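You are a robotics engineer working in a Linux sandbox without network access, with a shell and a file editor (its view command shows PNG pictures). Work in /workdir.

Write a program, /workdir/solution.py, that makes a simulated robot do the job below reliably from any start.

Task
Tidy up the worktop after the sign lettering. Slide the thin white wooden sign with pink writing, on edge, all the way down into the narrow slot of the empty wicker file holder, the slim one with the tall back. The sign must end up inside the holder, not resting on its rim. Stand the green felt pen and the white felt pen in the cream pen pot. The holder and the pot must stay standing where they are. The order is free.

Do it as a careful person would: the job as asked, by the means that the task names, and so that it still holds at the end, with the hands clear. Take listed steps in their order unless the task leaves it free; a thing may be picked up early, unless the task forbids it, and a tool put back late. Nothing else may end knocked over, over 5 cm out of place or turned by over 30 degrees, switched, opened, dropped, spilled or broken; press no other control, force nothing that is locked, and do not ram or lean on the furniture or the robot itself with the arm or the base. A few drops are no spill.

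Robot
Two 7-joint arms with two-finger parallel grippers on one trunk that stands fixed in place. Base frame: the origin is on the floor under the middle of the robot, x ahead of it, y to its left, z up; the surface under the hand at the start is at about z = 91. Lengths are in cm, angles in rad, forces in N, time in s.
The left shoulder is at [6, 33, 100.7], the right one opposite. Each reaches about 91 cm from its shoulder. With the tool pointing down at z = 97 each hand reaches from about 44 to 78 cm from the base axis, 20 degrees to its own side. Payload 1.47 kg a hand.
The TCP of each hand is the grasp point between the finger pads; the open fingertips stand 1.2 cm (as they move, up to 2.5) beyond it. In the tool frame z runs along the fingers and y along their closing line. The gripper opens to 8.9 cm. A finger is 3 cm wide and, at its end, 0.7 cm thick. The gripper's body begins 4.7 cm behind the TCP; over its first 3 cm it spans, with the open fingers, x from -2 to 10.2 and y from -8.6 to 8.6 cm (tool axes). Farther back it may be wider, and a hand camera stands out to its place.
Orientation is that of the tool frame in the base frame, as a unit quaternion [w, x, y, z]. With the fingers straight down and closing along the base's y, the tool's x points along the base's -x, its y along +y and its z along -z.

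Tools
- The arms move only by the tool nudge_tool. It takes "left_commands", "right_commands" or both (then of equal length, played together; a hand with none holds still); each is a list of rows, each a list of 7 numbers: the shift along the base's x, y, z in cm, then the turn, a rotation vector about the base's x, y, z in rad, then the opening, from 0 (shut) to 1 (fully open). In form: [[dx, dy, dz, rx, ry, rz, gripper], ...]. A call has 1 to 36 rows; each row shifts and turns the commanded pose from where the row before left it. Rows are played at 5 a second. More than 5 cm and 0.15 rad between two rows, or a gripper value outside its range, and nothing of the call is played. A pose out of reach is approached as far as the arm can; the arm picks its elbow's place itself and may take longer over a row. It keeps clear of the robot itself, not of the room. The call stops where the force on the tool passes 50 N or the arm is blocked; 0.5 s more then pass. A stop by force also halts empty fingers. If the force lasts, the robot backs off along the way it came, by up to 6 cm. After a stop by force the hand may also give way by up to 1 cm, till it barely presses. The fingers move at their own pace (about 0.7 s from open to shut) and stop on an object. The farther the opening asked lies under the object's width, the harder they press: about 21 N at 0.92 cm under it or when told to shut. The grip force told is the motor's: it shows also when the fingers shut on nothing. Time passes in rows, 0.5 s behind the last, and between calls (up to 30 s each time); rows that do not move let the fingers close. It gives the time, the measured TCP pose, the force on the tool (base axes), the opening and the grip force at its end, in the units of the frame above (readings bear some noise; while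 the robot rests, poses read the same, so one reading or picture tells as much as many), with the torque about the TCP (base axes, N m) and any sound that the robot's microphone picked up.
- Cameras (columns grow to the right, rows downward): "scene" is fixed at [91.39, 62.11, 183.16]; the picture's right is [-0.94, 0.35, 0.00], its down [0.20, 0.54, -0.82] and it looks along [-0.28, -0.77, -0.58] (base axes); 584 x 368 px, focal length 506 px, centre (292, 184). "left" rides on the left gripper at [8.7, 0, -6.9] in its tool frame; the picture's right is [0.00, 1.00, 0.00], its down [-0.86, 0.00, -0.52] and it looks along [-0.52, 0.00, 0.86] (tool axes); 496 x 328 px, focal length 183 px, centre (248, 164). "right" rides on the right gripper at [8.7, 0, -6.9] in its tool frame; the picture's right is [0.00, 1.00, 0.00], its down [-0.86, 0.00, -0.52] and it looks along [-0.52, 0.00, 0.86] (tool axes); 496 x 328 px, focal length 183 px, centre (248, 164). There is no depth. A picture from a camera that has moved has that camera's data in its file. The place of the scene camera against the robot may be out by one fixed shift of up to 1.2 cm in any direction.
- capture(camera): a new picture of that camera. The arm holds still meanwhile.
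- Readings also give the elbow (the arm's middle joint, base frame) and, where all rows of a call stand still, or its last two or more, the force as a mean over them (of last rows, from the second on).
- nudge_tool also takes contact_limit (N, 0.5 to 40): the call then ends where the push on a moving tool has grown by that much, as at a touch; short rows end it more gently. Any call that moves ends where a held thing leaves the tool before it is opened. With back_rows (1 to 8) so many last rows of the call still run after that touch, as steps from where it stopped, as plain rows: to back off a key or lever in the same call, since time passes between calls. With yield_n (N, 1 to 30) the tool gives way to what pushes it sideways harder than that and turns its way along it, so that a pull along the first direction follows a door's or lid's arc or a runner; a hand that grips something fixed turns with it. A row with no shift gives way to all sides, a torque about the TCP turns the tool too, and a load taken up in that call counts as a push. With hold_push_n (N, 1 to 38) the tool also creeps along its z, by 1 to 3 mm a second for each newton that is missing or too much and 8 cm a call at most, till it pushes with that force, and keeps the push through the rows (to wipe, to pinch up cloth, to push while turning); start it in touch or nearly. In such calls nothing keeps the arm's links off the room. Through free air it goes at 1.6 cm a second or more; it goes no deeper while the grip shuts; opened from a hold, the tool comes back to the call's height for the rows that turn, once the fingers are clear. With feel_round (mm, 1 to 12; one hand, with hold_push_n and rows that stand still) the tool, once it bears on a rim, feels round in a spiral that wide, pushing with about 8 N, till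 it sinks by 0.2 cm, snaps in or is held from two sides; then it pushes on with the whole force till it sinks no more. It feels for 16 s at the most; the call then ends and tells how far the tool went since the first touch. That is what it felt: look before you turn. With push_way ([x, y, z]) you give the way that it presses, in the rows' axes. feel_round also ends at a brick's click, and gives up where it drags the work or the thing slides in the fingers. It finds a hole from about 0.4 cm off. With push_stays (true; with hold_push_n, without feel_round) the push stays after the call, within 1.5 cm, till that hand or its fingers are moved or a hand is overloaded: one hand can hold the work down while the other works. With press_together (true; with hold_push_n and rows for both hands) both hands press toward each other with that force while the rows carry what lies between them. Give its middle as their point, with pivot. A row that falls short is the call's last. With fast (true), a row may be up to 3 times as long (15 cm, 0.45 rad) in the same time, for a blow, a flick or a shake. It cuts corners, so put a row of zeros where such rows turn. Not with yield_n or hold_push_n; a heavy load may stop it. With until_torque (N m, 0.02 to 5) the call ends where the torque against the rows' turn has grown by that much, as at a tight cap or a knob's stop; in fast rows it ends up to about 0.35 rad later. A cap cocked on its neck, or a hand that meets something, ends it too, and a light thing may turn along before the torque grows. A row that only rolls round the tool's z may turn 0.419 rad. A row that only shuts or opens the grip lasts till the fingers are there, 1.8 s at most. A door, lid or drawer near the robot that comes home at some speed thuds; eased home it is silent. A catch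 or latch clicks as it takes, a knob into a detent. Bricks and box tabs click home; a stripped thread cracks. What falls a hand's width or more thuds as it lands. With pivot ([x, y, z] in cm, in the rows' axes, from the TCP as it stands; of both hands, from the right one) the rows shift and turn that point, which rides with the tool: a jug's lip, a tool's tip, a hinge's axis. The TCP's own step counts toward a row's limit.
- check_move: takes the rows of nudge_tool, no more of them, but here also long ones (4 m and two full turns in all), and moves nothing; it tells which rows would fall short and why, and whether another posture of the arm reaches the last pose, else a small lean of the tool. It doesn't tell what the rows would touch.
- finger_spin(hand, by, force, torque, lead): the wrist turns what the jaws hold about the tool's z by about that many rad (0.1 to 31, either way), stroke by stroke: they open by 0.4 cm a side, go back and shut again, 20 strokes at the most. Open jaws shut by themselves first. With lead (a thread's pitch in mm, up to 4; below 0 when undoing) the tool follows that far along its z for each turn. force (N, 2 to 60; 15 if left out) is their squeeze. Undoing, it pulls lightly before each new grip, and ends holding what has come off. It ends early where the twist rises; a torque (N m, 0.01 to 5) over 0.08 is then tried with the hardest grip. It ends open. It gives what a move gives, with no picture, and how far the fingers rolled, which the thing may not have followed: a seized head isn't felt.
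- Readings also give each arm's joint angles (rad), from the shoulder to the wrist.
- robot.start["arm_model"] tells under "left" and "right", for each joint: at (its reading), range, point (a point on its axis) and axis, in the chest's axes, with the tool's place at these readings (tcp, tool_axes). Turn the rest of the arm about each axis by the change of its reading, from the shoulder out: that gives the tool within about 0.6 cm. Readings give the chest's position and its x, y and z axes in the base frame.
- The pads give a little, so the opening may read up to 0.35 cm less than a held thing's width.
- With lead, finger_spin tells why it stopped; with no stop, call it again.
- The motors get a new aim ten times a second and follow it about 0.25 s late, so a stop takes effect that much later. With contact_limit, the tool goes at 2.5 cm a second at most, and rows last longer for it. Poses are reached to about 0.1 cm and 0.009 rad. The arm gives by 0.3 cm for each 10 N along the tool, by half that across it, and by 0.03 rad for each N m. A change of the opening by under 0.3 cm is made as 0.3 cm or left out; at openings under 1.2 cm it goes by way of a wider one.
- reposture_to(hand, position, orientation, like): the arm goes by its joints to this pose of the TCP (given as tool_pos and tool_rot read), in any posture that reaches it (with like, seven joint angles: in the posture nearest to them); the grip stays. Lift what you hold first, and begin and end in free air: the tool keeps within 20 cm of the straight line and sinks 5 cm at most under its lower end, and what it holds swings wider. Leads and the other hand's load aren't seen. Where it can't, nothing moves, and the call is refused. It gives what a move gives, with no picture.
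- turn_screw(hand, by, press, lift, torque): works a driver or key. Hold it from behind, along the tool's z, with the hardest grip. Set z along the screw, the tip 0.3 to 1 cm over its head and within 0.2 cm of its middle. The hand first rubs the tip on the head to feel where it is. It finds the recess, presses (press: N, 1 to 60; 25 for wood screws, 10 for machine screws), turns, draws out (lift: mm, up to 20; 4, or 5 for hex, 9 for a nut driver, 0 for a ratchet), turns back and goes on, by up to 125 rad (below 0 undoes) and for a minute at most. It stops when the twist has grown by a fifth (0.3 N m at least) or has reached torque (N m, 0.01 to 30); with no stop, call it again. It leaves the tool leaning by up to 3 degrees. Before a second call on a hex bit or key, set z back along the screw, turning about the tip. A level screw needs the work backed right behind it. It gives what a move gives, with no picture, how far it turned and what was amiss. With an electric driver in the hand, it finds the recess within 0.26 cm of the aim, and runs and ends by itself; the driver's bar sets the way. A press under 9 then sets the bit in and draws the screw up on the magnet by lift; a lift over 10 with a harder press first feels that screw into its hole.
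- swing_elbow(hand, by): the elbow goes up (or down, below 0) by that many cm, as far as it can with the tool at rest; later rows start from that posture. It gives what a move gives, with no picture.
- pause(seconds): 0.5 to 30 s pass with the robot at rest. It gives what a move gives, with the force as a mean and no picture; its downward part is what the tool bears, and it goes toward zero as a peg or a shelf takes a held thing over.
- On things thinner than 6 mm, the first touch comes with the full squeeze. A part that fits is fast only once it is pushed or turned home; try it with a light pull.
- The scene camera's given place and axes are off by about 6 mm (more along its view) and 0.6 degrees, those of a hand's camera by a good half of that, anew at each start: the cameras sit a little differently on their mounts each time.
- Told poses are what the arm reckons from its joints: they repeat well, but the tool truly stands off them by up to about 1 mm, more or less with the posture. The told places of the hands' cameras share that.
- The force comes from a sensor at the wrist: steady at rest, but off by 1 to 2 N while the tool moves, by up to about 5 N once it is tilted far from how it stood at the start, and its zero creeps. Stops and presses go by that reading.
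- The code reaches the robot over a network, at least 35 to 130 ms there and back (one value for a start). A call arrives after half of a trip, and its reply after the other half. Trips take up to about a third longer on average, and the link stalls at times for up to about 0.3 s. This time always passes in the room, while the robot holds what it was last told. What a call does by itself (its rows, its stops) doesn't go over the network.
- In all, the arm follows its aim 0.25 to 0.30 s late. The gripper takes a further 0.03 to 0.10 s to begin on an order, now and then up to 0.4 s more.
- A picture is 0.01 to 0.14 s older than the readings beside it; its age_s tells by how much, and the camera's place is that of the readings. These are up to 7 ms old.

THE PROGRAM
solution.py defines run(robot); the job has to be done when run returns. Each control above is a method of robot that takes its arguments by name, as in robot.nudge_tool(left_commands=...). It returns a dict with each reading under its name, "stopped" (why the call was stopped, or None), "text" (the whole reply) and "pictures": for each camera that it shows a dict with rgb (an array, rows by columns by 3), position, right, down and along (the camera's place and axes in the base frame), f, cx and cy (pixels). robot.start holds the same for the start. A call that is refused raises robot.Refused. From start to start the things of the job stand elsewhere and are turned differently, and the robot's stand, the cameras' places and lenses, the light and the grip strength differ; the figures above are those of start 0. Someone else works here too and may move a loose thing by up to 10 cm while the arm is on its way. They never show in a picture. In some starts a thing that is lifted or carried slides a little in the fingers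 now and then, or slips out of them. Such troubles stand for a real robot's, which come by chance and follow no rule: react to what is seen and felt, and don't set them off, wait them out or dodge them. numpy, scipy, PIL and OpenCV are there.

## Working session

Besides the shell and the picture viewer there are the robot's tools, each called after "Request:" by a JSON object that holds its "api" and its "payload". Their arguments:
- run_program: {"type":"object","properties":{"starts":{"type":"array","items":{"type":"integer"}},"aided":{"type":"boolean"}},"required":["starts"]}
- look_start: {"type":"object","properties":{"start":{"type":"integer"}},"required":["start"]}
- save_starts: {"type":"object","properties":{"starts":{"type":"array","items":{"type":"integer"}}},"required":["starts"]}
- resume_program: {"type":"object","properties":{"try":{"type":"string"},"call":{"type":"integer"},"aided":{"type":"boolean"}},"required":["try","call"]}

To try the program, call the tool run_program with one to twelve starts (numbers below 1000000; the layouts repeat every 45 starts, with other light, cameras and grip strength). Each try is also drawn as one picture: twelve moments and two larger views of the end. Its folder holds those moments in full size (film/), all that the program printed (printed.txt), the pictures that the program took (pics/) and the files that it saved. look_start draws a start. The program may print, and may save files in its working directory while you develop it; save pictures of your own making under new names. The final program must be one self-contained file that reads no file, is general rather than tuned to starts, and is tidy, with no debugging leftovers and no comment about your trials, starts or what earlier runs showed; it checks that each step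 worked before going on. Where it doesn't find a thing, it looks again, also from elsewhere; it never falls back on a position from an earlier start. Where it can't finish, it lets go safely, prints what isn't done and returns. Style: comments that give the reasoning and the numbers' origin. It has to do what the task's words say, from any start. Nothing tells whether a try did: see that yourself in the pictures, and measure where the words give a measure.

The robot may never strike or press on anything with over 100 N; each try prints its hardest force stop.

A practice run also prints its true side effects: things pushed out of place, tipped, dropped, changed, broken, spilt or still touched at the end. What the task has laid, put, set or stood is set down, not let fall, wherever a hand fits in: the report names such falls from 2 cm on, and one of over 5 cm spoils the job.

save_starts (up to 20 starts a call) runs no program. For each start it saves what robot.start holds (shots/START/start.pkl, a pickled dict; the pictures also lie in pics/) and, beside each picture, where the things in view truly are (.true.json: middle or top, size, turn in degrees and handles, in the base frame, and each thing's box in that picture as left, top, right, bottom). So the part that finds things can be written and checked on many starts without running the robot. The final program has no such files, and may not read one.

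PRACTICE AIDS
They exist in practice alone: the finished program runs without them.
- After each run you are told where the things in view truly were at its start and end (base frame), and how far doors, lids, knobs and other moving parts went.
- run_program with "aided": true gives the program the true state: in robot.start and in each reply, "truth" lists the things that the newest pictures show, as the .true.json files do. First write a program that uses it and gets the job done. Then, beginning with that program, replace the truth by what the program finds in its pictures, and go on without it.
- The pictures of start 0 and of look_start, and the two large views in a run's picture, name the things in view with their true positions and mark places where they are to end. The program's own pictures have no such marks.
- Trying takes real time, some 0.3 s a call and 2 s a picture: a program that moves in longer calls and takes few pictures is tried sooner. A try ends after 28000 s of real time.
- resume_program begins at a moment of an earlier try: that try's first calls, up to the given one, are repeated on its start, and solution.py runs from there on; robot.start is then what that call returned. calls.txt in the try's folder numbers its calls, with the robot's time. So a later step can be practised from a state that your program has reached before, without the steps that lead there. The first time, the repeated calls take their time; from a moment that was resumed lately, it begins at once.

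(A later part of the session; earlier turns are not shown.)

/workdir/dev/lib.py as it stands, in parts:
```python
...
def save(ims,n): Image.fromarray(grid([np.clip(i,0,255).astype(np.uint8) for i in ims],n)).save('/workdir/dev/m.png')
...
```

View /workdir/runs/045_start3017/film.png

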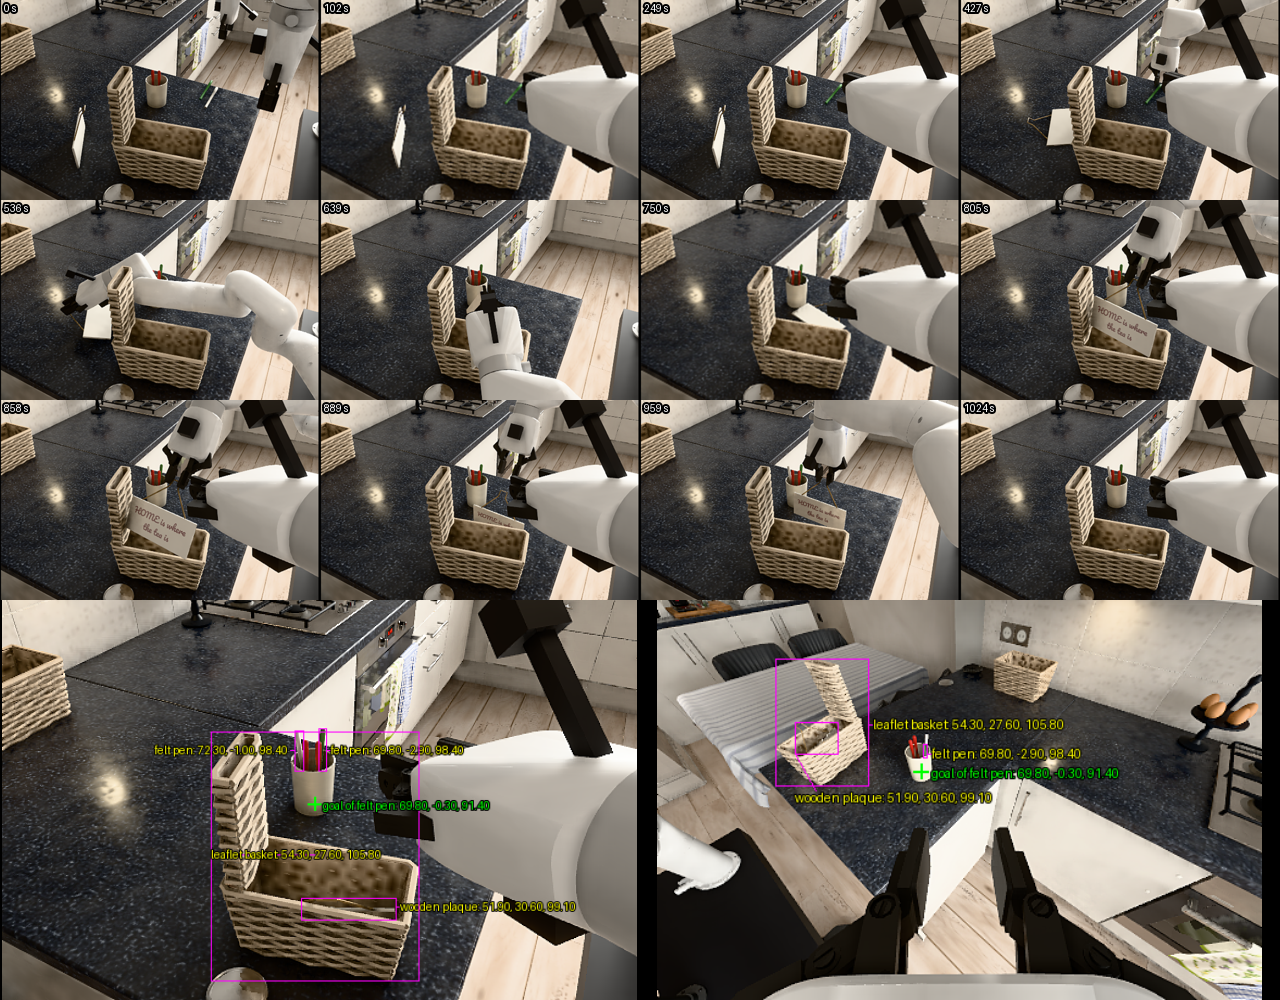

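```bash
cd /workdir; wc -l runs/045_start3017/calls.txt; head -5 runs/045_start3017/calls.txt | cut -c1-300; grep -n -i -E "stop|touch" runs/045_start3017/calls.txt | cut -c1-220 | head -60; ls runs/045_start3017/pics | wc -l; cat dev/t60.py
```

```text
736 runs/045_start3017/calls.txt
1 1.1 s nudge_tool
2 2.9 s nudge_tool
3 5.0 s nudge_tool
4 6.9 s nudge_tool
5 8.2 s reposture_to
428
# crops round a point from all pictures of a run
from PIL import Image
import numpy as np,cv2,json,glob,os,sys
d=sys.argv[1]+'/pics/'; P=np.array(eval(sys.argv[2]),float); a,b=int(sys.argv[3]),int(sys.argv[4])
ims=[]
for f in sorted(glob.glob(d+'*.png')):
    n=os.path.basename(f)[:-4]
    if not a<=int(n[:3])<=b: continue
    j=json.load(open(f[:-4]+'.json'))
    v=P-j['position']; z=v@j['along']
    if z<3: continue
    u,w=j['cx']+j['f']*(v@j['right'])/z, j['cy']+j['f']*(v@j['down'])/z
    im=np.array(Image.open(f).convert('RGB'))
    if not(0<u<im.shape[1] and 0<w<im.shape[0]): continue
    r=10*j['f']/z; s=110/r
    M=np.array([[s,0,110-s*u],[0,s,110-s*w]])
    c=cv2.warpAffine(im,M,(220,220),flags=cv2.INTER_CUBIC)
    cv2.putText(c,n,(3,16),0,0.55,(255,255,0),1); ims.append(c)
while len(ims)%8: ims.append(ims[0]*0)
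Image.fromarray(np.vstack([np.hstack(ims[i:i+8]) for i in range(0,len(ims),8)])).save('dev/m.png')
```

```bash
cd /workdir; cat dev/src/f_scene.py
```

```text
# ---------------------------------------------------------------- what is where

VESSELS = {"green pen": "pot", "white pen": "pot", "sign": "holder"}  # the job: what goes where
REDS = ("red pen 1", "red pen 2")  # these stand in the pot already

# How a thing can rest: its pose then, the heights at which to cut through it, and how far it may lean (rad).
Stance = namedtuple("Stance", "pose heights lean")
UPRIGHT = np.eye(4)
STANCES = {
    HOLDER: [Stance(UPRIGHT, (2, 10, 18, 27), 0)],
    POT: [Stance(UPRIGHT, (2, 8), 0)],
    PEN: [Stance(shift((0, 0, PEN_RADIUS)) @ turn(Y, np.pi / 2), (PEN_RADIUS,), 0)],
    # Fallen, the sign lies on its writing, or on its back, propped up 12 degrees by the hanger, or leans on a thing.
    SIGN: [Stance(UPRIGHT, (1.5, 4, 7), 0),
           Stance(shift((0, 4.25, BOARD[Y])) @ turn(X, np.pi / 2), (0.5,), 0),
           Stance(shift((0, -4.25, BOARD[Y])) @ turn(X, np.radians(-78)), (0.7, 1.3, 1.9), 0)]
          + [Stance(shift((0, 0, 0.15)) @ turn(X, lean), (1, 3, 5), 0.3) for lean in (-0.7, -0.3, 0.3, 0.7)],
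}
# Likely slides and turns of a held thing between the pads, in the tool's axes.
IN_HAND = np.array([0.5, 0.1, 0.5, 0.03, 0.2, 0.05])


def shape_of(name):
    return {"holder": HOLDER, "pot": POT, "sign": SIGN}.get(name, PEN)


def colour_of(name):
    return {"holder": "pale", "pot": "pale", "sign": "white"}.get(name, name.split()[0])


def disc(radius, step, z):
    """A grid of points that fills a level circle."""
    points = np.stack(np.meshgrid(*[np.arange(-radius, radius + step / 2, step)] * 2, [z]), -1).reshape(-1, 3)
    return points[np.linalg.norm(points[:, :2], axis=1) <= radius + step / 4]


def remoteness(points):
    """Level distance from the nearer shoulder. The fingers reach 69 cm straight down, and 90 cm leaning."""
    return np.min([np.linalg.norm(points[..., :2] - at[:2], axis=-1) for at in SHOULDER.values()], 0)


def settle(views, name, pose, others, play, lean=0):
    """Fits a thing that rests on the worktop, free to slide by about `play` cm and to turn."""
    pivot = shift(pose[:3, 3]) @ turn(Z, np.arctan2(pose[Y, X], pose[X, X]))
    freedom = np.array([play, play, 0, lean, 0, play / 10])
    return fit(views, shape_of(name), colour_of(name), pose, others, freedom, pivot)


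def sunk(shape, pose, others):
    """How deep a thing in this pose would stick in the worktop or in the other things."""
    corners = place(pose, np.concatenate(shape.corners))
    return max([TOP - corners[:, Z].min()] + [-other.gap(place(inverse(at), corners)).min() for other, at in others])


def alike(pose, other):
    """Whether two poses agree within the errors of measuring."""
    distance, angle = apart(pose, other)
    return distance < 1.2 and angle < 0.15


def best_of(found):
    """The (score, pose) pair that scores highest."""
    return max(found, key=lambda result: result[0])


class Scene:
    def __init__(self):
        self.poses = {}  # where each thing was last seen
        self.stowed = set()  # the things known to be in their vessels
        self.handled = set()  # the things that have been lifted
        self.doubted = {}  # where a thing failed to show at a close look
        self.missed = []  # poses that a thing seemed to have when the fingers shut on nothing
        self.bare = np.zeros((0, 2))  # places that are surely bare worktop
        self.inland = np.zeros(floor_grid(1.0).shape[:2])  # how far each place lies from the worktop's edge

    def map_worktop(self, speckles, views):
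        """Takes the worktop to be the bare patches, the things, and all gaps under 24 cm wide between them."""
        self.bare = speckles[filled(views, "pale", np.c_[speckles, np.full(len(speckles), TOP)], self.things()) < 0.1]
        grid = floor_grid(1.0)[..., :2]
        known = KDTree(np.vstack([self.bare] + [pose[:2, 3] for pose in self.poses.values()] + [(0, 0)]))
        wide = np.pad(grid, ((13, 13), (13, 13), (0, 0)), "reflect", reflect_type="odd")
        inland = distance_transform_edt(known.query(wide)[0] < 12)[13:-13, 13:-13] - 9  # patches reach 3 cm out
        self.inland = np.minimum(inland, 92 - remoteness(grid))  # out of reach is as bad as the floor

    def risk(self, points):
        """How likely a thing that falls from points is to be lost: it scatters more from higher up."""
        index = np.moveaxis((points - floor_grid(1.0)[0, 0])[..., :2], -1, 0)
        inland = map_coordinates(self.inland, index, order=1, mode="nearest")
        return np.exp(np.minimum(-inland / (4 + 0.4 * (points[..., Z] - TOP).clip(0)), 1))

    def things(self, without=()):
        return [(shape_of(name), pose) for name, pose in self.poses.items() if name not in without]

    def boxes(self, without=()):
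        return [part for shape, pose in self.things(without) for part in thing_boxes(shape, pose)]

    def contents(self, vessel):
        """Names of the things that are in a vessel."""
        inside = self.stowed.union(REDS)
        return [name for name in self.poses if name in inside and VESSELS.get(name, "pot") == vessel]

    def find(self, name, views, near=False):
        """Looks for a thing on the worktop, everywhere or near where it was; tells whether it is there.

        A thing shows more than 0.7 of its outline in clear pictures, and chance likenesses under 0.5.
        """
        shape, old = shape_of(name), self.poses.get(name)
        others = self.things([name] + self.contents(name))
        found = []
        if old is not None:
            pose, share = settle(views, name, old, others, 0.5)
            found.append((share + 0.07, pose))  # where pictures leave a doubt, it has not moved
        # The sign falls over only when it is handled.
        for stance in STANCES[shape] if name in self.handled else STANCES[shape][:1]:
            for guess in guesses(views, shape, colour_of(name), stance, others, old if near else None):
                pose, share = settle(views, name, guess, others, 2, stance.lean)
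                found.append((share - stance.lean / 5, pose))
        if shape is SIGN:  # in front of a pale thing the hanger hardly shows, so the board may face the other way
            pose, share = settle(views, name, best_of(found)[1] @ turn(Z, np.pi), others, 0.5)
            found.append((share - 0.07, pose))
        found = [(share - 0.2 * max(sunk(shape, pose, others) - 1, 0), pose) for share, pose in found]
        note('find', name, *best_of(found), np.array([f[0] for f in found[:1] + sorted(found[1:], key=lambda f: -f[0])[:2]]))
        found = [(share - 0.2 * sum(np.allclose(pose, missed, atol=0.5) for missed in self.missed), pose)
                 for share, pose in found if share >= 0.55]
        if not found:
            return False
        pose = best_of(found)[1]
        if old is not None and shape is PEN and pose[:3, Z] @ old[:3, Z] < 0:
            pose = pose @ turn(X, np.pi)  # keeps the ends' names
        self.poses[name] = shift(pose[:3, 3]) if shape is POT else pose
        return True

    def find_in_pot(self, name, views):
        """Tries all lines from the pot's floor through its mouth for a pen; tells whether it is there."""
        pot = self.poses["pot"][:3, 3]
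        feet, mouth = pot + disc(2.8, 0.8, POT_FLOOR), pot + disc(3.3, 0.3, POT_HEIGHT)
        feet, mouth = np.repeat(feet, len(mouth), 0), np.tile(mouth, (len(feet), 1))
        lines = feet[:, None] + unit(mouth - feet)[:, None] * np.array([6, 8, 9.8, 11, 12, 12.8, 13.6])[:, None]

        def in_sight(eye):
            """Not behind the wall, and not in line with the rim, which looks like a white streak itself."""
            depth = pot[Z] + POT_HEIGHT - lines[..., Z:]
            at_rim = lines + (eye - lines) * depth / (eye[Z] - lines[..., Z:]).clip(0.1)
            out = np.linalg.norm((at_rim - pot)[..., :2], axis=-1)
            return (out < 3.3) | ((out > 4.6) & (depth[..., 0] < 0))

        others = self.things([name, "pot"] + self.contents("pot"))
        score = streaks(views, colour_of(name), lines, 1.1, (POT, self.poses["pot"]), others, in_sight)
        for other in set(self.contents("pot")) - {name}:
            score[(PEN.gap(place(inverse(self.poses[other]), lines[:, 3:])) < 0.4).any(1)] = 0
        best = score.argmax()
        if score[best] < 0.21:
            note('inpot', name, score[best])
            return False
        weights = np.maximum(score - 0.8 * score[best], 0) * (np.linalg.norm(mouth - mouth[best], axis=1) < 0.8)
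        foot, through = np.average(feet, 0, weights), np.average(mouth, 0, weights)
        # The wall hides the foot, so it is found only to about 1.3 cm. But a pen that is
        # clear of the rim stands upright, and one that leans mostly keeps its foot where it was set.
        likely = [np.r_[through[:2], foot[Z]]] if np.linalg.norm((through - pot)[:2]) < 2.5 else []
        likely += list(place(self.poses[name], [(0, 0, -PEN_HALF)])) if name in self.poses else []
        foot = next((spot for spot in likely if np.linalg.norm(spot - foot) < 1.3), foot)
        self.poses[name] = aim(foot, through - foot, (0, 1, 0)) @ shift((0, 0, PEN_HALF))
        note('inpot', name, score[best], self.poses[name])
        return True

    def find_in_holder(self, views):
        """Looks into the slot for the board's top edge, as deep as it is when the sign stands or leans on the floor."""
        poses = np.array([self.poses["holder"] @ shift((x, 0, z)) @ turn(Z, np.radians(yaw))
                          for x in np.arange(-3.9, 4, 0.3) for z in (0, HOLDER_FLOOR) for yaw in range(66, 115, 3)])
        lines = place(poses, [(x, 0, BOARD[Z]) for x in range(-7, 8)])

        def in_sight(eye):
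            sight = lines[..., None, :] + unit(eye - lines)[..., None, :] * np.arange(0.5, 30)[:, None]
            return np.all([box_gap(wall, sight).min(-1) > 0.6 for wall in thing_boxes(HOLDER, self.poses["holder"])], 0)

        score = streaks(views, "white", lines, 0.8, (HOLDER, self.poses["holder"]), [], in_sight)
        note('inholder', score.max())
        return score.max() > 0.11

    def in_vessel(self, name, views):
        if VESSELS[name] not in self.poses:
            return False
        return self.find_in_holder(views) if name == "sign" else self.find_in_pot(name, views)

    def survey(self, views, carried=None):
        """Finds all things anew, and which of them are stowed; returns the names of those that do not show."""
        for name in ("holder", "pot"):
            if not self.find(name, views):
                self.poses.pop(name, None)
        for name in REDS:
            self.poses.pop(name, None)
        for name in ("sign",) + REDS + ("green pen", "white pen"):
            if name in REDS:
                if "pot" in self.poses:
                    self.find_in_pot(name, views)
            elif name != carried and not (name in self.stowed and self.in_vessel(name, views)):
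                if name in self.stowed:
                    self.stowed.remove(name)
                    self.poses.pop(name, None)
                if not self.find(name, views):
                    self.poses.pop(name, None)
                    if name in self.handled and self.in_vessel(name, views):
                        self.stowed.add(name)
        return {"holder", "pot", *VESSELS} - self.poses.keys() - self.stowed

    def gone(self, name, views):
        """Whether some picture shows a third or more of a thing's place to be empty."""
        return missing(views, shape_of(name), colour_of(name), self.poses[name], self.things([name])) > 0.33

    def confirm(self, name, views, covered=False):
        """Measures a thing again and returns how it has to be moved from where it was thought to be.

        If it does not show there, someone may have moved it. But shade can hide a thing from a close look,
        as can a hand that has it `covered`. So a place that a survey has borne out is not doubted twice.
        """
        old, middle = self.poses[name], shift(shape_of(name).corners[0].mean(0))
        gone = not (self.find(name, views, near=True) or covered) and self.gone(name, views)
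        if covered and apart(old @ middle, self.poses[name] @ middle)[0] < 1.2:
            self.poses[name] = old  # with its hanger between the fingers, the board looks the same either way round
        if gone or not alike(old, self.poses[name]):
            doubted, self.doubted[name] = self.doubted.get(name), old
            if doubted is None or not alike(doubted, old):
                raise Trouble(f"the {name} does not show where it was")
            self.poses[name] = old
        return self.poses[name] @ inverse(old)

    def confirm_hold(self, name, views, pads):
        """Measures a thing that hangs in the fingers; it may have slid or swung between the pads."""
        old, others = self.poses[name], self.things([name])
        found, swings = [], [(0, way * 0.2 * k) for k in range(1, 8) for way in (1, -1)]
        for slide, swing in [(0, 0), (1.5, 0), (-1.5, 0)] + swings:
            guess = pads @ shift((slide, 0, 0)) @ turn(Y, swing) @ inverse(pads) @ old
            pose, share = fit(views, shape_of(name), colour_of(name), guess, others, IN_HAND, pads)
            found.append((share + (0.07 if slide == swing == 0 else 0), pose))
            if found[0][0] > 0.62:
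                break
        share, pose = best_of(found)
        corners = shape_of(name).corners[0]
        slid = np.linalg.norm(place(pose, corners) - place(old, corners), axis=1).max()
        # A white thing in front of pale walls shows few edges, and chance likenesses are then
        # as good. So a poor fit counts only if the thing is seen to be gone from where it was.
        needed = 0.35 if self.gone(name, views) else 0.62
        note('hold', name, share, pose, len(found), slid, missing(views, shape_of(name), colour_of(name), old, others))
        if slid > 0.5 and share > needed:  # a smaller slide is within the errors of measuring
            self.poses[name] = pose

    def goals(self, name):
        vessel = VESSELS[name]
        if vessel not in self.poses:
            raise Stuck(f"the {vessel} was not found")
        if name == "sign":
            return slot_places(self.poses[vessel])
        return pot_places(self.poses[vessel], [self.poses[pen] for pen in self.contents(vessel)])

    def rests(self, name, stance):
        """Places on bare worktop to set a thing down in a stance; first those near it and far from the edge."""
        shape, chance, count = shape_of(name), np.random.default_rng(0), 600
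        if not len(self.bare):
            return []
        spots = np.unique(self.bare.round(), axis=0)
        middles = np.c_[chance.choice(spots, count), np.full(count, TOP)]
        poses = shift(middles) @ turn(Z, chance.uniform(0, 2 * np.pi, count)) @ stance
        balls, ground = thing_balls(shape, np.eye(4)), KDTree(spots)
        # Bare patches are 6 cm wide and 4 cm apart.
        good = ground.query(place(poses, balls[:, :3])[..., :2])[0].max(1) < 3
        good &= room(poses, balls, self.boxes([name]) + [MAST]) > 3
        costs = 0.03 * apart(poses, self.poses[name])[0] + 6 * self.risk(middles + (0, 0, LIFT))
        return [Place(poses[i], raised(poses[i], LIFT), costs[i]) for i in np.argsort(costs) if good[i]]

    def drags(self, name):
        """Straight, free ways over the worktop for a lying thing; first those that end in easy reach, in the open."""
        pose, obstacles = self.poses[name], self.boxes([name]) + [MAST]
        balls, found = thing_balls(shape_of(name), np.eye(4)), []
        for bearing, length in itertools.product(np.radians(np.arange(0, 360, 20)), (6, 12, 18, 26)):
            way = length * np.array([np.cos(bearing), np.sin(bearing), 0])
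            passed = shift(np.linspace(NONE, way, 10)) @ pose
            gaps, (start, end) = room(passed, balls, obstacles), place(passed[[0, -1]], balls[:, :3])
            if gaps.min() > min(gaps[0] - 0.3, 1.5) and self.risk(end).mean() < max(0.6, self.risk(start).mean()):
                cost = 0.15 * max(remoteness(end).max() - 60, 0) + 0.3 * max(9 - gaps[-1], 0) + 0.03 * length
                found.append(Place(pose, passed[-1], cost + 3 * self.risk(end + (0, 0, LIFT)).mean()))
        return sorted(found, key=lambda drag: drag.cost)
```

```bash
cd /workdir; d=runs/045_start3017; awk '{print $1,$2,$4}' $d/calls.txt | awk '$2>760 && $2<1000' | awk '{printf "%s:%s:%s  ", $1,$2,substr($3,1,4)} END{print ""}' | fold -w 200; ls $d/pics | tail -150 | grep png | tr '\n' ' '; cat $d/pics/200_*.json | head -30
```

```text
531:761.4:nudg  532:762.8:repo  533:764.9:repo  534:765.0:capt  535:765.1:capt  536:765.2:capt  537:772.0:nudg  538:773.8:nudg  539:773.9:capt  540:774.0:capt  541:774.1:capt  542:780.6:nudg  543:782.
7:nudg  544:782.8:capt  545:782.9:capt  546:783.0:capt  547:787.6:repo  548:788.7:repo  549:789.8:repo  550:790.9:repo  551:792.1:repo  552:793.2:repo  553:794.3:repo  554:795.4:repo  555:796.6:repo  
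556:797.7:repo  557:798.8:repo  558:799.9:repo  559:801.1:repo  560:802.1:repo  561:803.1:repo  562:804.8:repo  563:804.9:capt  564:805.0:capt  565:805.1:capt  566:807.9:nudg  567:810.1:nudg  568:811.
8:nudg  569:813.9:paus  570:814.0:capt  571:815.5:repo  572:816.9:repo  573:818.4:repo  574:820.0:repo  575:821.3:repo  576:822.9:repo  577:824.9:repo  578:826.4:repo  579:827.7:repo  580:829.2:repo  
581:830.5:repo  582:830.6:capt  583:830.7:capt  584:832.1:capt  585:832.3:capt  586:832.4:capt  587:833.7:repo  588:833.8:capt  589:833.9:capt  590:834.0:capt  591:836.2:nudg  592:838.6:nudg  593:840.
2:nudg  594:842.3:paus  595:842.4:capt  596:844.0:repo  597:845.4:repo  598:846.8:repo  599:848.2:repo  600:849.5:repo  601:851.1:repo  602:852.4:repo  603:854.0:repo  604:855.3:repo  605:856.7:repo  
606:858.0:repo  607:858.1:capt  608:858.2:capt  609:859.7:capt  610:859.8:capt  611:859.9:capt  612:861.3:repo  613:861.4:capt  614:861.5:capt  615:861.6:capt  616:863.7:nudg  617:866.2:nudg  618:867.
8:nudg  619:869.9:paus  620:871.9:repo  621:873.0:repo  622:874.0:repo  623:874.9:repo  624:876.1:repo  625:877.1:repo  626:878.1:repo  627:878.2:capt  628:878.3:capt  629:878.4:capt  630:880.1:nudg  
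631:882.5:nudg  632:884.8:nudg  633:886.2:nudg  634:888.4:nudg  635:888.5:capt  636:888.6:capt  637:888.7:capt  638:895.1:repo  639:896.4:repo  640:897.7:repo  641:897.8:capt  642:899.2:repo  643:900.
5:repo  644:901.9:repo  645:902.0:capt  646:903.4:repo  647:904.8:repo  648:906.2:repo  649:906.3:capt  650:907.9:repo  651:909.4:repo  652:910.8:repo  653:912.3:repo  654:913.9:repo  655:913.9:capt  
656:915.3:repo  657:916.7:repo  658:918.0:repo  659:918.1:capt  660:919.6:repo  661:921.0:repo  662:922.4:repo  663:922.5:capt  664:922.6:capt  665:933.4:nudg  666:934.8:repo  667:936.2:repo  668:937.
6:repo  669:939.0:repo  670:940.4:repo  671:941.8:repo  672:941.9:capt  673:942.0:capt  674:942.1:capt  675:948.2:nudg  676:950.0:nudg  677:950.1:capt  678:950.3:capt  679:950.4:capt  680:957.0:nudg  
681:959.0:nudg  682:959.1:capt  683:959.2:capt  684:959.3:capt  685:962.9:repo  686:964.0:repo  687:965.2:repo  688:966.3:repo  689:967.5:repo  690:968.6:repo  691:969.7:repo  692:970.8:repo  693:971.
8:repo  694:972.9:repo  695:974.1:repo  696:975.1:repo  697:975.2:capt  698:975.4:capt  699:975.6:capt  700:977.3:nudg  701:983.1:nudg  702:984.6:nudg  703:984.7:capt  704:984.8:capt  705:984.9:capt  
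706:987.1:nudg  707:989.6:nudg  708:991.0:repo  709:992.5:repo  710:994.2:repo  711:996.2:repo  712:998.5:repo  713:998.6:capt  
530_scene.png 531_left.png 532_right.png 539_left.png 543_left.png 547_left.png 553_right.png 557_right.png 562_right.png 563_scene.png 567_scene.png 568_left.png 569_right.png 572_scene.png 573_left.png 574_right.png 577_scene.png 578_left.png 579_right.png 596_scene.png 597_left.png 598_right.png 603_right.png 617_left.png 618_scene.png 619_scene.png 620_left.png 621_right.png 623_scene.png 624_left.png 625_right.png 630_right.png 644_left.png 645_scene.png 646_scene.png 647_left.png 648_right.png 650_scene.png 651_left.png 652_right.png 664_scene.png 665_left.png 666_right.png 672_scene.png 673_left.png 674_right.png 678_right.png 682_right.png 686_right.png 692_left.png 696_left.png 700_left.png 701_scene.png 709_scene.png 710_left.png 711_right.png 714_scene.png 715_left.png 716_right.png 719_scene.png 720_left.png 721_right.png 734_scene.png 735_left.png 736_right.png 740_scene.png 741_left.png 742_right.png 750_left.png 754_left.png 758_left.png 764_right.png 768_right.png 772_right.png 773_scene.png {"position": [79.8, 17.12, 121.3], "right": [-0.6669, -0.3292, -0.6685], "down": [-0.7341, 0.4439, 0.5138], "along": [0.1276, 0.8335, -0.5377], "f": 183.0, "cx": 248.0, "cy": 164.0, "age_s": 0.047}
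```

```bash
cd /workdir; sed -n 1,140p dev/src/d_plan.py
```

```text
# ---------------------------------------------------------------- grips, places and ways

# A thing's pose where it rests, its pose clear above that, and how poor a choice the place is.
Place = namedtuple("Place", "low high cost")
# A way for an arm to hold a thing at a place: its postures clear above, and drawn back from the grip.
Visit = namedtuple("Visit", "place cost high back")
Move = namedtuple("Move", "cost hand grip take put")
LIFT = 5.0  # how far a thing goes straight up from the worktop


class Grip:
    """A way to hold a thing: the tool's pose in the thing's frame, and the fingers' widths.

    They come `gaping` wide, shut to `held`, and let go by opening to `loose`.
    `turning` are the poses, in its own frame, through which the shutting fingers push the thing.
    """

    def __init__(self, pose, held, gaping, loose, cost, turning=np.eye(4)[None]):
        self.pose, self.held, self.gaping, self.loose, self.cost = pose, held, gaping, loose, cost
        self.turning, self.coming = turning, turning[-1] @ pose

    def at(self, pose):
        """The same grip, as it really sits."""
        return Grip(pose, self.held, self.gaping, self.loose, 0)


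def grip_at(tips, z, y, held, *more):
    return Grip(aim(tips, z, y) @ shift((0, 0, -fingertip(held))), held, *more)


def sign_grips():
    """Grips on the hanger's neck, which stays above the holder's rim, and on the board's corners.

    On the neck the pads must keep off the sloping cord below, which would squeeze the sign out.
    """
    up, across = unit((CROWN - KNEE) * (0, 1, 1)), np.array([1.0, 0, 0])
    knee, grips = KNEE * (0, 1, 1), []
    for flip in (1, -1):
        # Shut across the neck's width; an edge of the 3 cm pads crosses it a little above the knee,
        # or halfway up for a sign that has fallen against the holder's rim.
        for above, cost, leans in ((0.3, 0, np.arange(-150, 101, 12.5)), (0.9, 4, np.arange(-113, 38, 25))):
            for lean in np.radians(leans):
                z = np.array([0, np.sin(lean), -np.cos(lean)])
                side = np.cross(across, z)
                slant = up @ side
                offset = 1.06 * slant * side if -up @ z > abs(slant) else 1.5 * np.sign(slant) * side + 0.75 * z
                tips = knee + above * up + offset
                grips.append(grip_at(tips, z, flip * across, 2.7, 4.2, 3.6, cost + 0.15 * lean ** 2))
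        for lean in np.radians(np.arange(-60, 61, 15)):
            # Shut flat on the neck, which lets the hand come from along the board.
            z = np.sin(lean) * across - np.cos(lean) * up
            grips.append(grip_at(knee + 1.15 * up + 1.1 * z, z, flip * np.cross(up, across), 0.4, 2.0, 2.0, 1.5))
        for lean, end in itertools.product(np.radians([0, 30, 55, 80]), (1, -1)):
            z = np.array([-end * np.sin(lean), 0, -np.cos(lean)])
            grips.append(grip_at((end * 7.9, 0, 7.2) + z, z, (0, flip, 0), 0.6, 2.6, 2.6, 1.0))
    return grips


def pen_grips(spots, skews=(0,)):
    """Grips on a pen that lies with its x axis down, the fingertips just off the worktop.

    A spot is how far along the pen the pads' lowest corners go, how far the hand leans along it (which
    reaches farther), and a cost. Fingers that come askew turn the pen into line as they shut.
    All let go narrowly, as other pens may stand close by.
    """
    grips = []
    for (at, lean, cost), skew, flip in itertools.product(spots, skews, (1, -1)):
        z, x = np.array([np.cos(lean), 0, -np.sin(lean)]), np.array([np.sin(lean), 0, np.cos(lean)])
        tips = (PEN_RADIUS - 0.12, 0, at) - np.copysign(1.5, lean) * x
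        gaping = (2.3 + 2 * abs(np.sin(skew))) / np.cos(skew)  # some 2 cm of a leaning pad are as low as the pen
        turning = shift((0, 0, at)) @ turn(X, np.linspace(0, skew, 6)) @ shift((0, 0, -at))
        # Flipped, the hand's camera is on top at the pot, and sees the pen against the dark worktop.
        cost += 6 * lean ** 2 + 16 * skew ** 2 + (flip > 0)
        grips.append(grip_at(tips, z, (0, flip, 0), 1.0, gaping, 1.7, cost, turning))
    return grips


# Held at its +z end, the fingers stay above the pot's rim when the pen stands on the pot's floor.
END_SPOTS = [(PEN_HALF + 0.2 - lean, lean, 0) for lean in (0, 0.25, 0.5, 0.75, 1.0)]
# These only serve to bring it to a better place.
CARRY_SPOTS = [(at, lean, 1) for at in (0.5, 3.5, 5.5) for lean in (-1.0, -0.7, -0.35, 0, 0.35, 0.7, 1.0)
               if at < 5 or lean < 0]
# From about 0.6 rad on, the sloping pads may ride up on the pen and turn it only part of the way.
SKEWS = (-0.75, -0.55, -0.35, 0.35, 0.55, 0.75)


def presses(shape, pose, way):
    """How shut fingertips can drag a lying thing along a way: on top of the board, or like a rake behind a pen.

    A rake that overhangs by more than 0.7 rad would wedge the pen against the worktop,
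    and one far off the pen's middle would mainly turn it.
    """
    if shape is SIGN:
        bearings, leans = np.radians(np.arange(-120, 121, 30)), (0.35, 0.7, 1.0) if abs(pose[Z, Y]) > 0.95 else ()
        spots = [(pose @ shift((x, np.sign(pose[Z, Y]) * BOARD[Y], z)), 0) for x in (-6.5, 0, 6.5) for z in (2, 6.5)]
    else:
        behind = np.cross(pose[:3, Z], (0, 0, 1))
        behind *= -np.sign(behind @ way)
        bearings, leans = [np.arctan2(behind[Y], behind[X])], (0, 0.35, 0.7) if -behind @ unit(way) > 0.75 else ()
        beside = shift(1.35 * behind + (0, 0, 0.15 - PEN_RADIUS)) @ pose
        spots = [(beside @ shift((0, 0, z)), abs(z)) for z in (-5, -2.5, 0, 2.5, 5)]
    # The spot is where the fingertips' lowest corners go.
    return [Grip(inverse(pose) @ shift(spot[:3, 3]) @ turn(Z, bearing) @ turn(Y, np.pi - lean)
                 @ shift((-1.5, 0, -fingertip(0))) @ turn(Z, roll), 0, 0, 0, cost + lean)
            for (spot, cost), bearing, lean, roll in itertools.product(spots, bearings, leans, (0, np.pi))]


def lifts(shape, pose):
    """The places from which a thing can be lifted: a pen may be taken at either end."""
    lows = [pose, pose @ turn(X, np.pi)] if shape is PEN else [pose]
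    return [Place(low, raised(low, LIFT), 0) for low in lows]


def slot_places(holder):
    """Where the sign may stand in the holder.

    The slot's floor is 19.7 by 7.2 cm and the tall back overhangs it by 1.3 cm, which
    leaves the 18 cm board little play; a little askew it has more. It enters 0.7 cm farther
    from the back, and more askew, as the mouth is wider. Tilted backward, it brings the
    neck 3 cm nearer to a hand that could not reach otherwise.
    """
    places = []
    # Degrees askew and tilted at the floor, the same at the mouth, and the cost.
    entries = ((14, 0, 19, 0, 0), (19, 0, 24, 0, 0.8), (7, 0, 12, 0, 1), (18, 4, 21, 11, 2.5), (16, 4, 11, 15, 2.5))
    for flip, way, (*angles, cost) in itertools.product((np.pi / 2, -np.pi / 2), (1, -1), entries):
        skew, tilt, skew_high, tilt_high = np.radians(angles)
        low = shift((0, -0.55, HOLDER_FLOOR)) @ turn(Z, flip + way * skew) @ turn(X, -tilt)
        high = shift((0, -1.25, RIM + 1.2)) @ turn(Z, flip + way * skew_high) @ turn(X, -tilt_high)
        places.append(Place(holder @ low, holder @ high, cost))
    return places


def crowded(gap, upright):
    """The cost of passing close by a pen in the pot; an upright one falls at the least touch."""
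    return 6 * np.maximum(1 - gap / (1.0 if upright else 0.5), 0) ** 2


def pot_places(pot, standing):
```

```bash
cd /workdir; python - <<'E'
from PIL import Image, ImageDraw
import os
d='runs/045_start3017/pics/'
names=['567_scene','569_right','572_scene','574_right','577_scene','579_right','596_scene','598_right','619_scene','621_right','646_scene','648_right']
W,H=496,328
m=Image.new('RGB',(W*4,H*3))
for i,n in enumerate(names):
    im=Image.open(d+n+'.png').convert('RGB')
    if 'scene' in n: im=im.crop((170,20,500,340)).resize((int(330*H/320),H))
    ImageDraw.Draw(im).text((4,4),n,fill=(255,255,0))
    m.paste(im,((i%4)*W,(i//4)*H))
m.save('dev/m.png')
E
```

```text
(no output)
```

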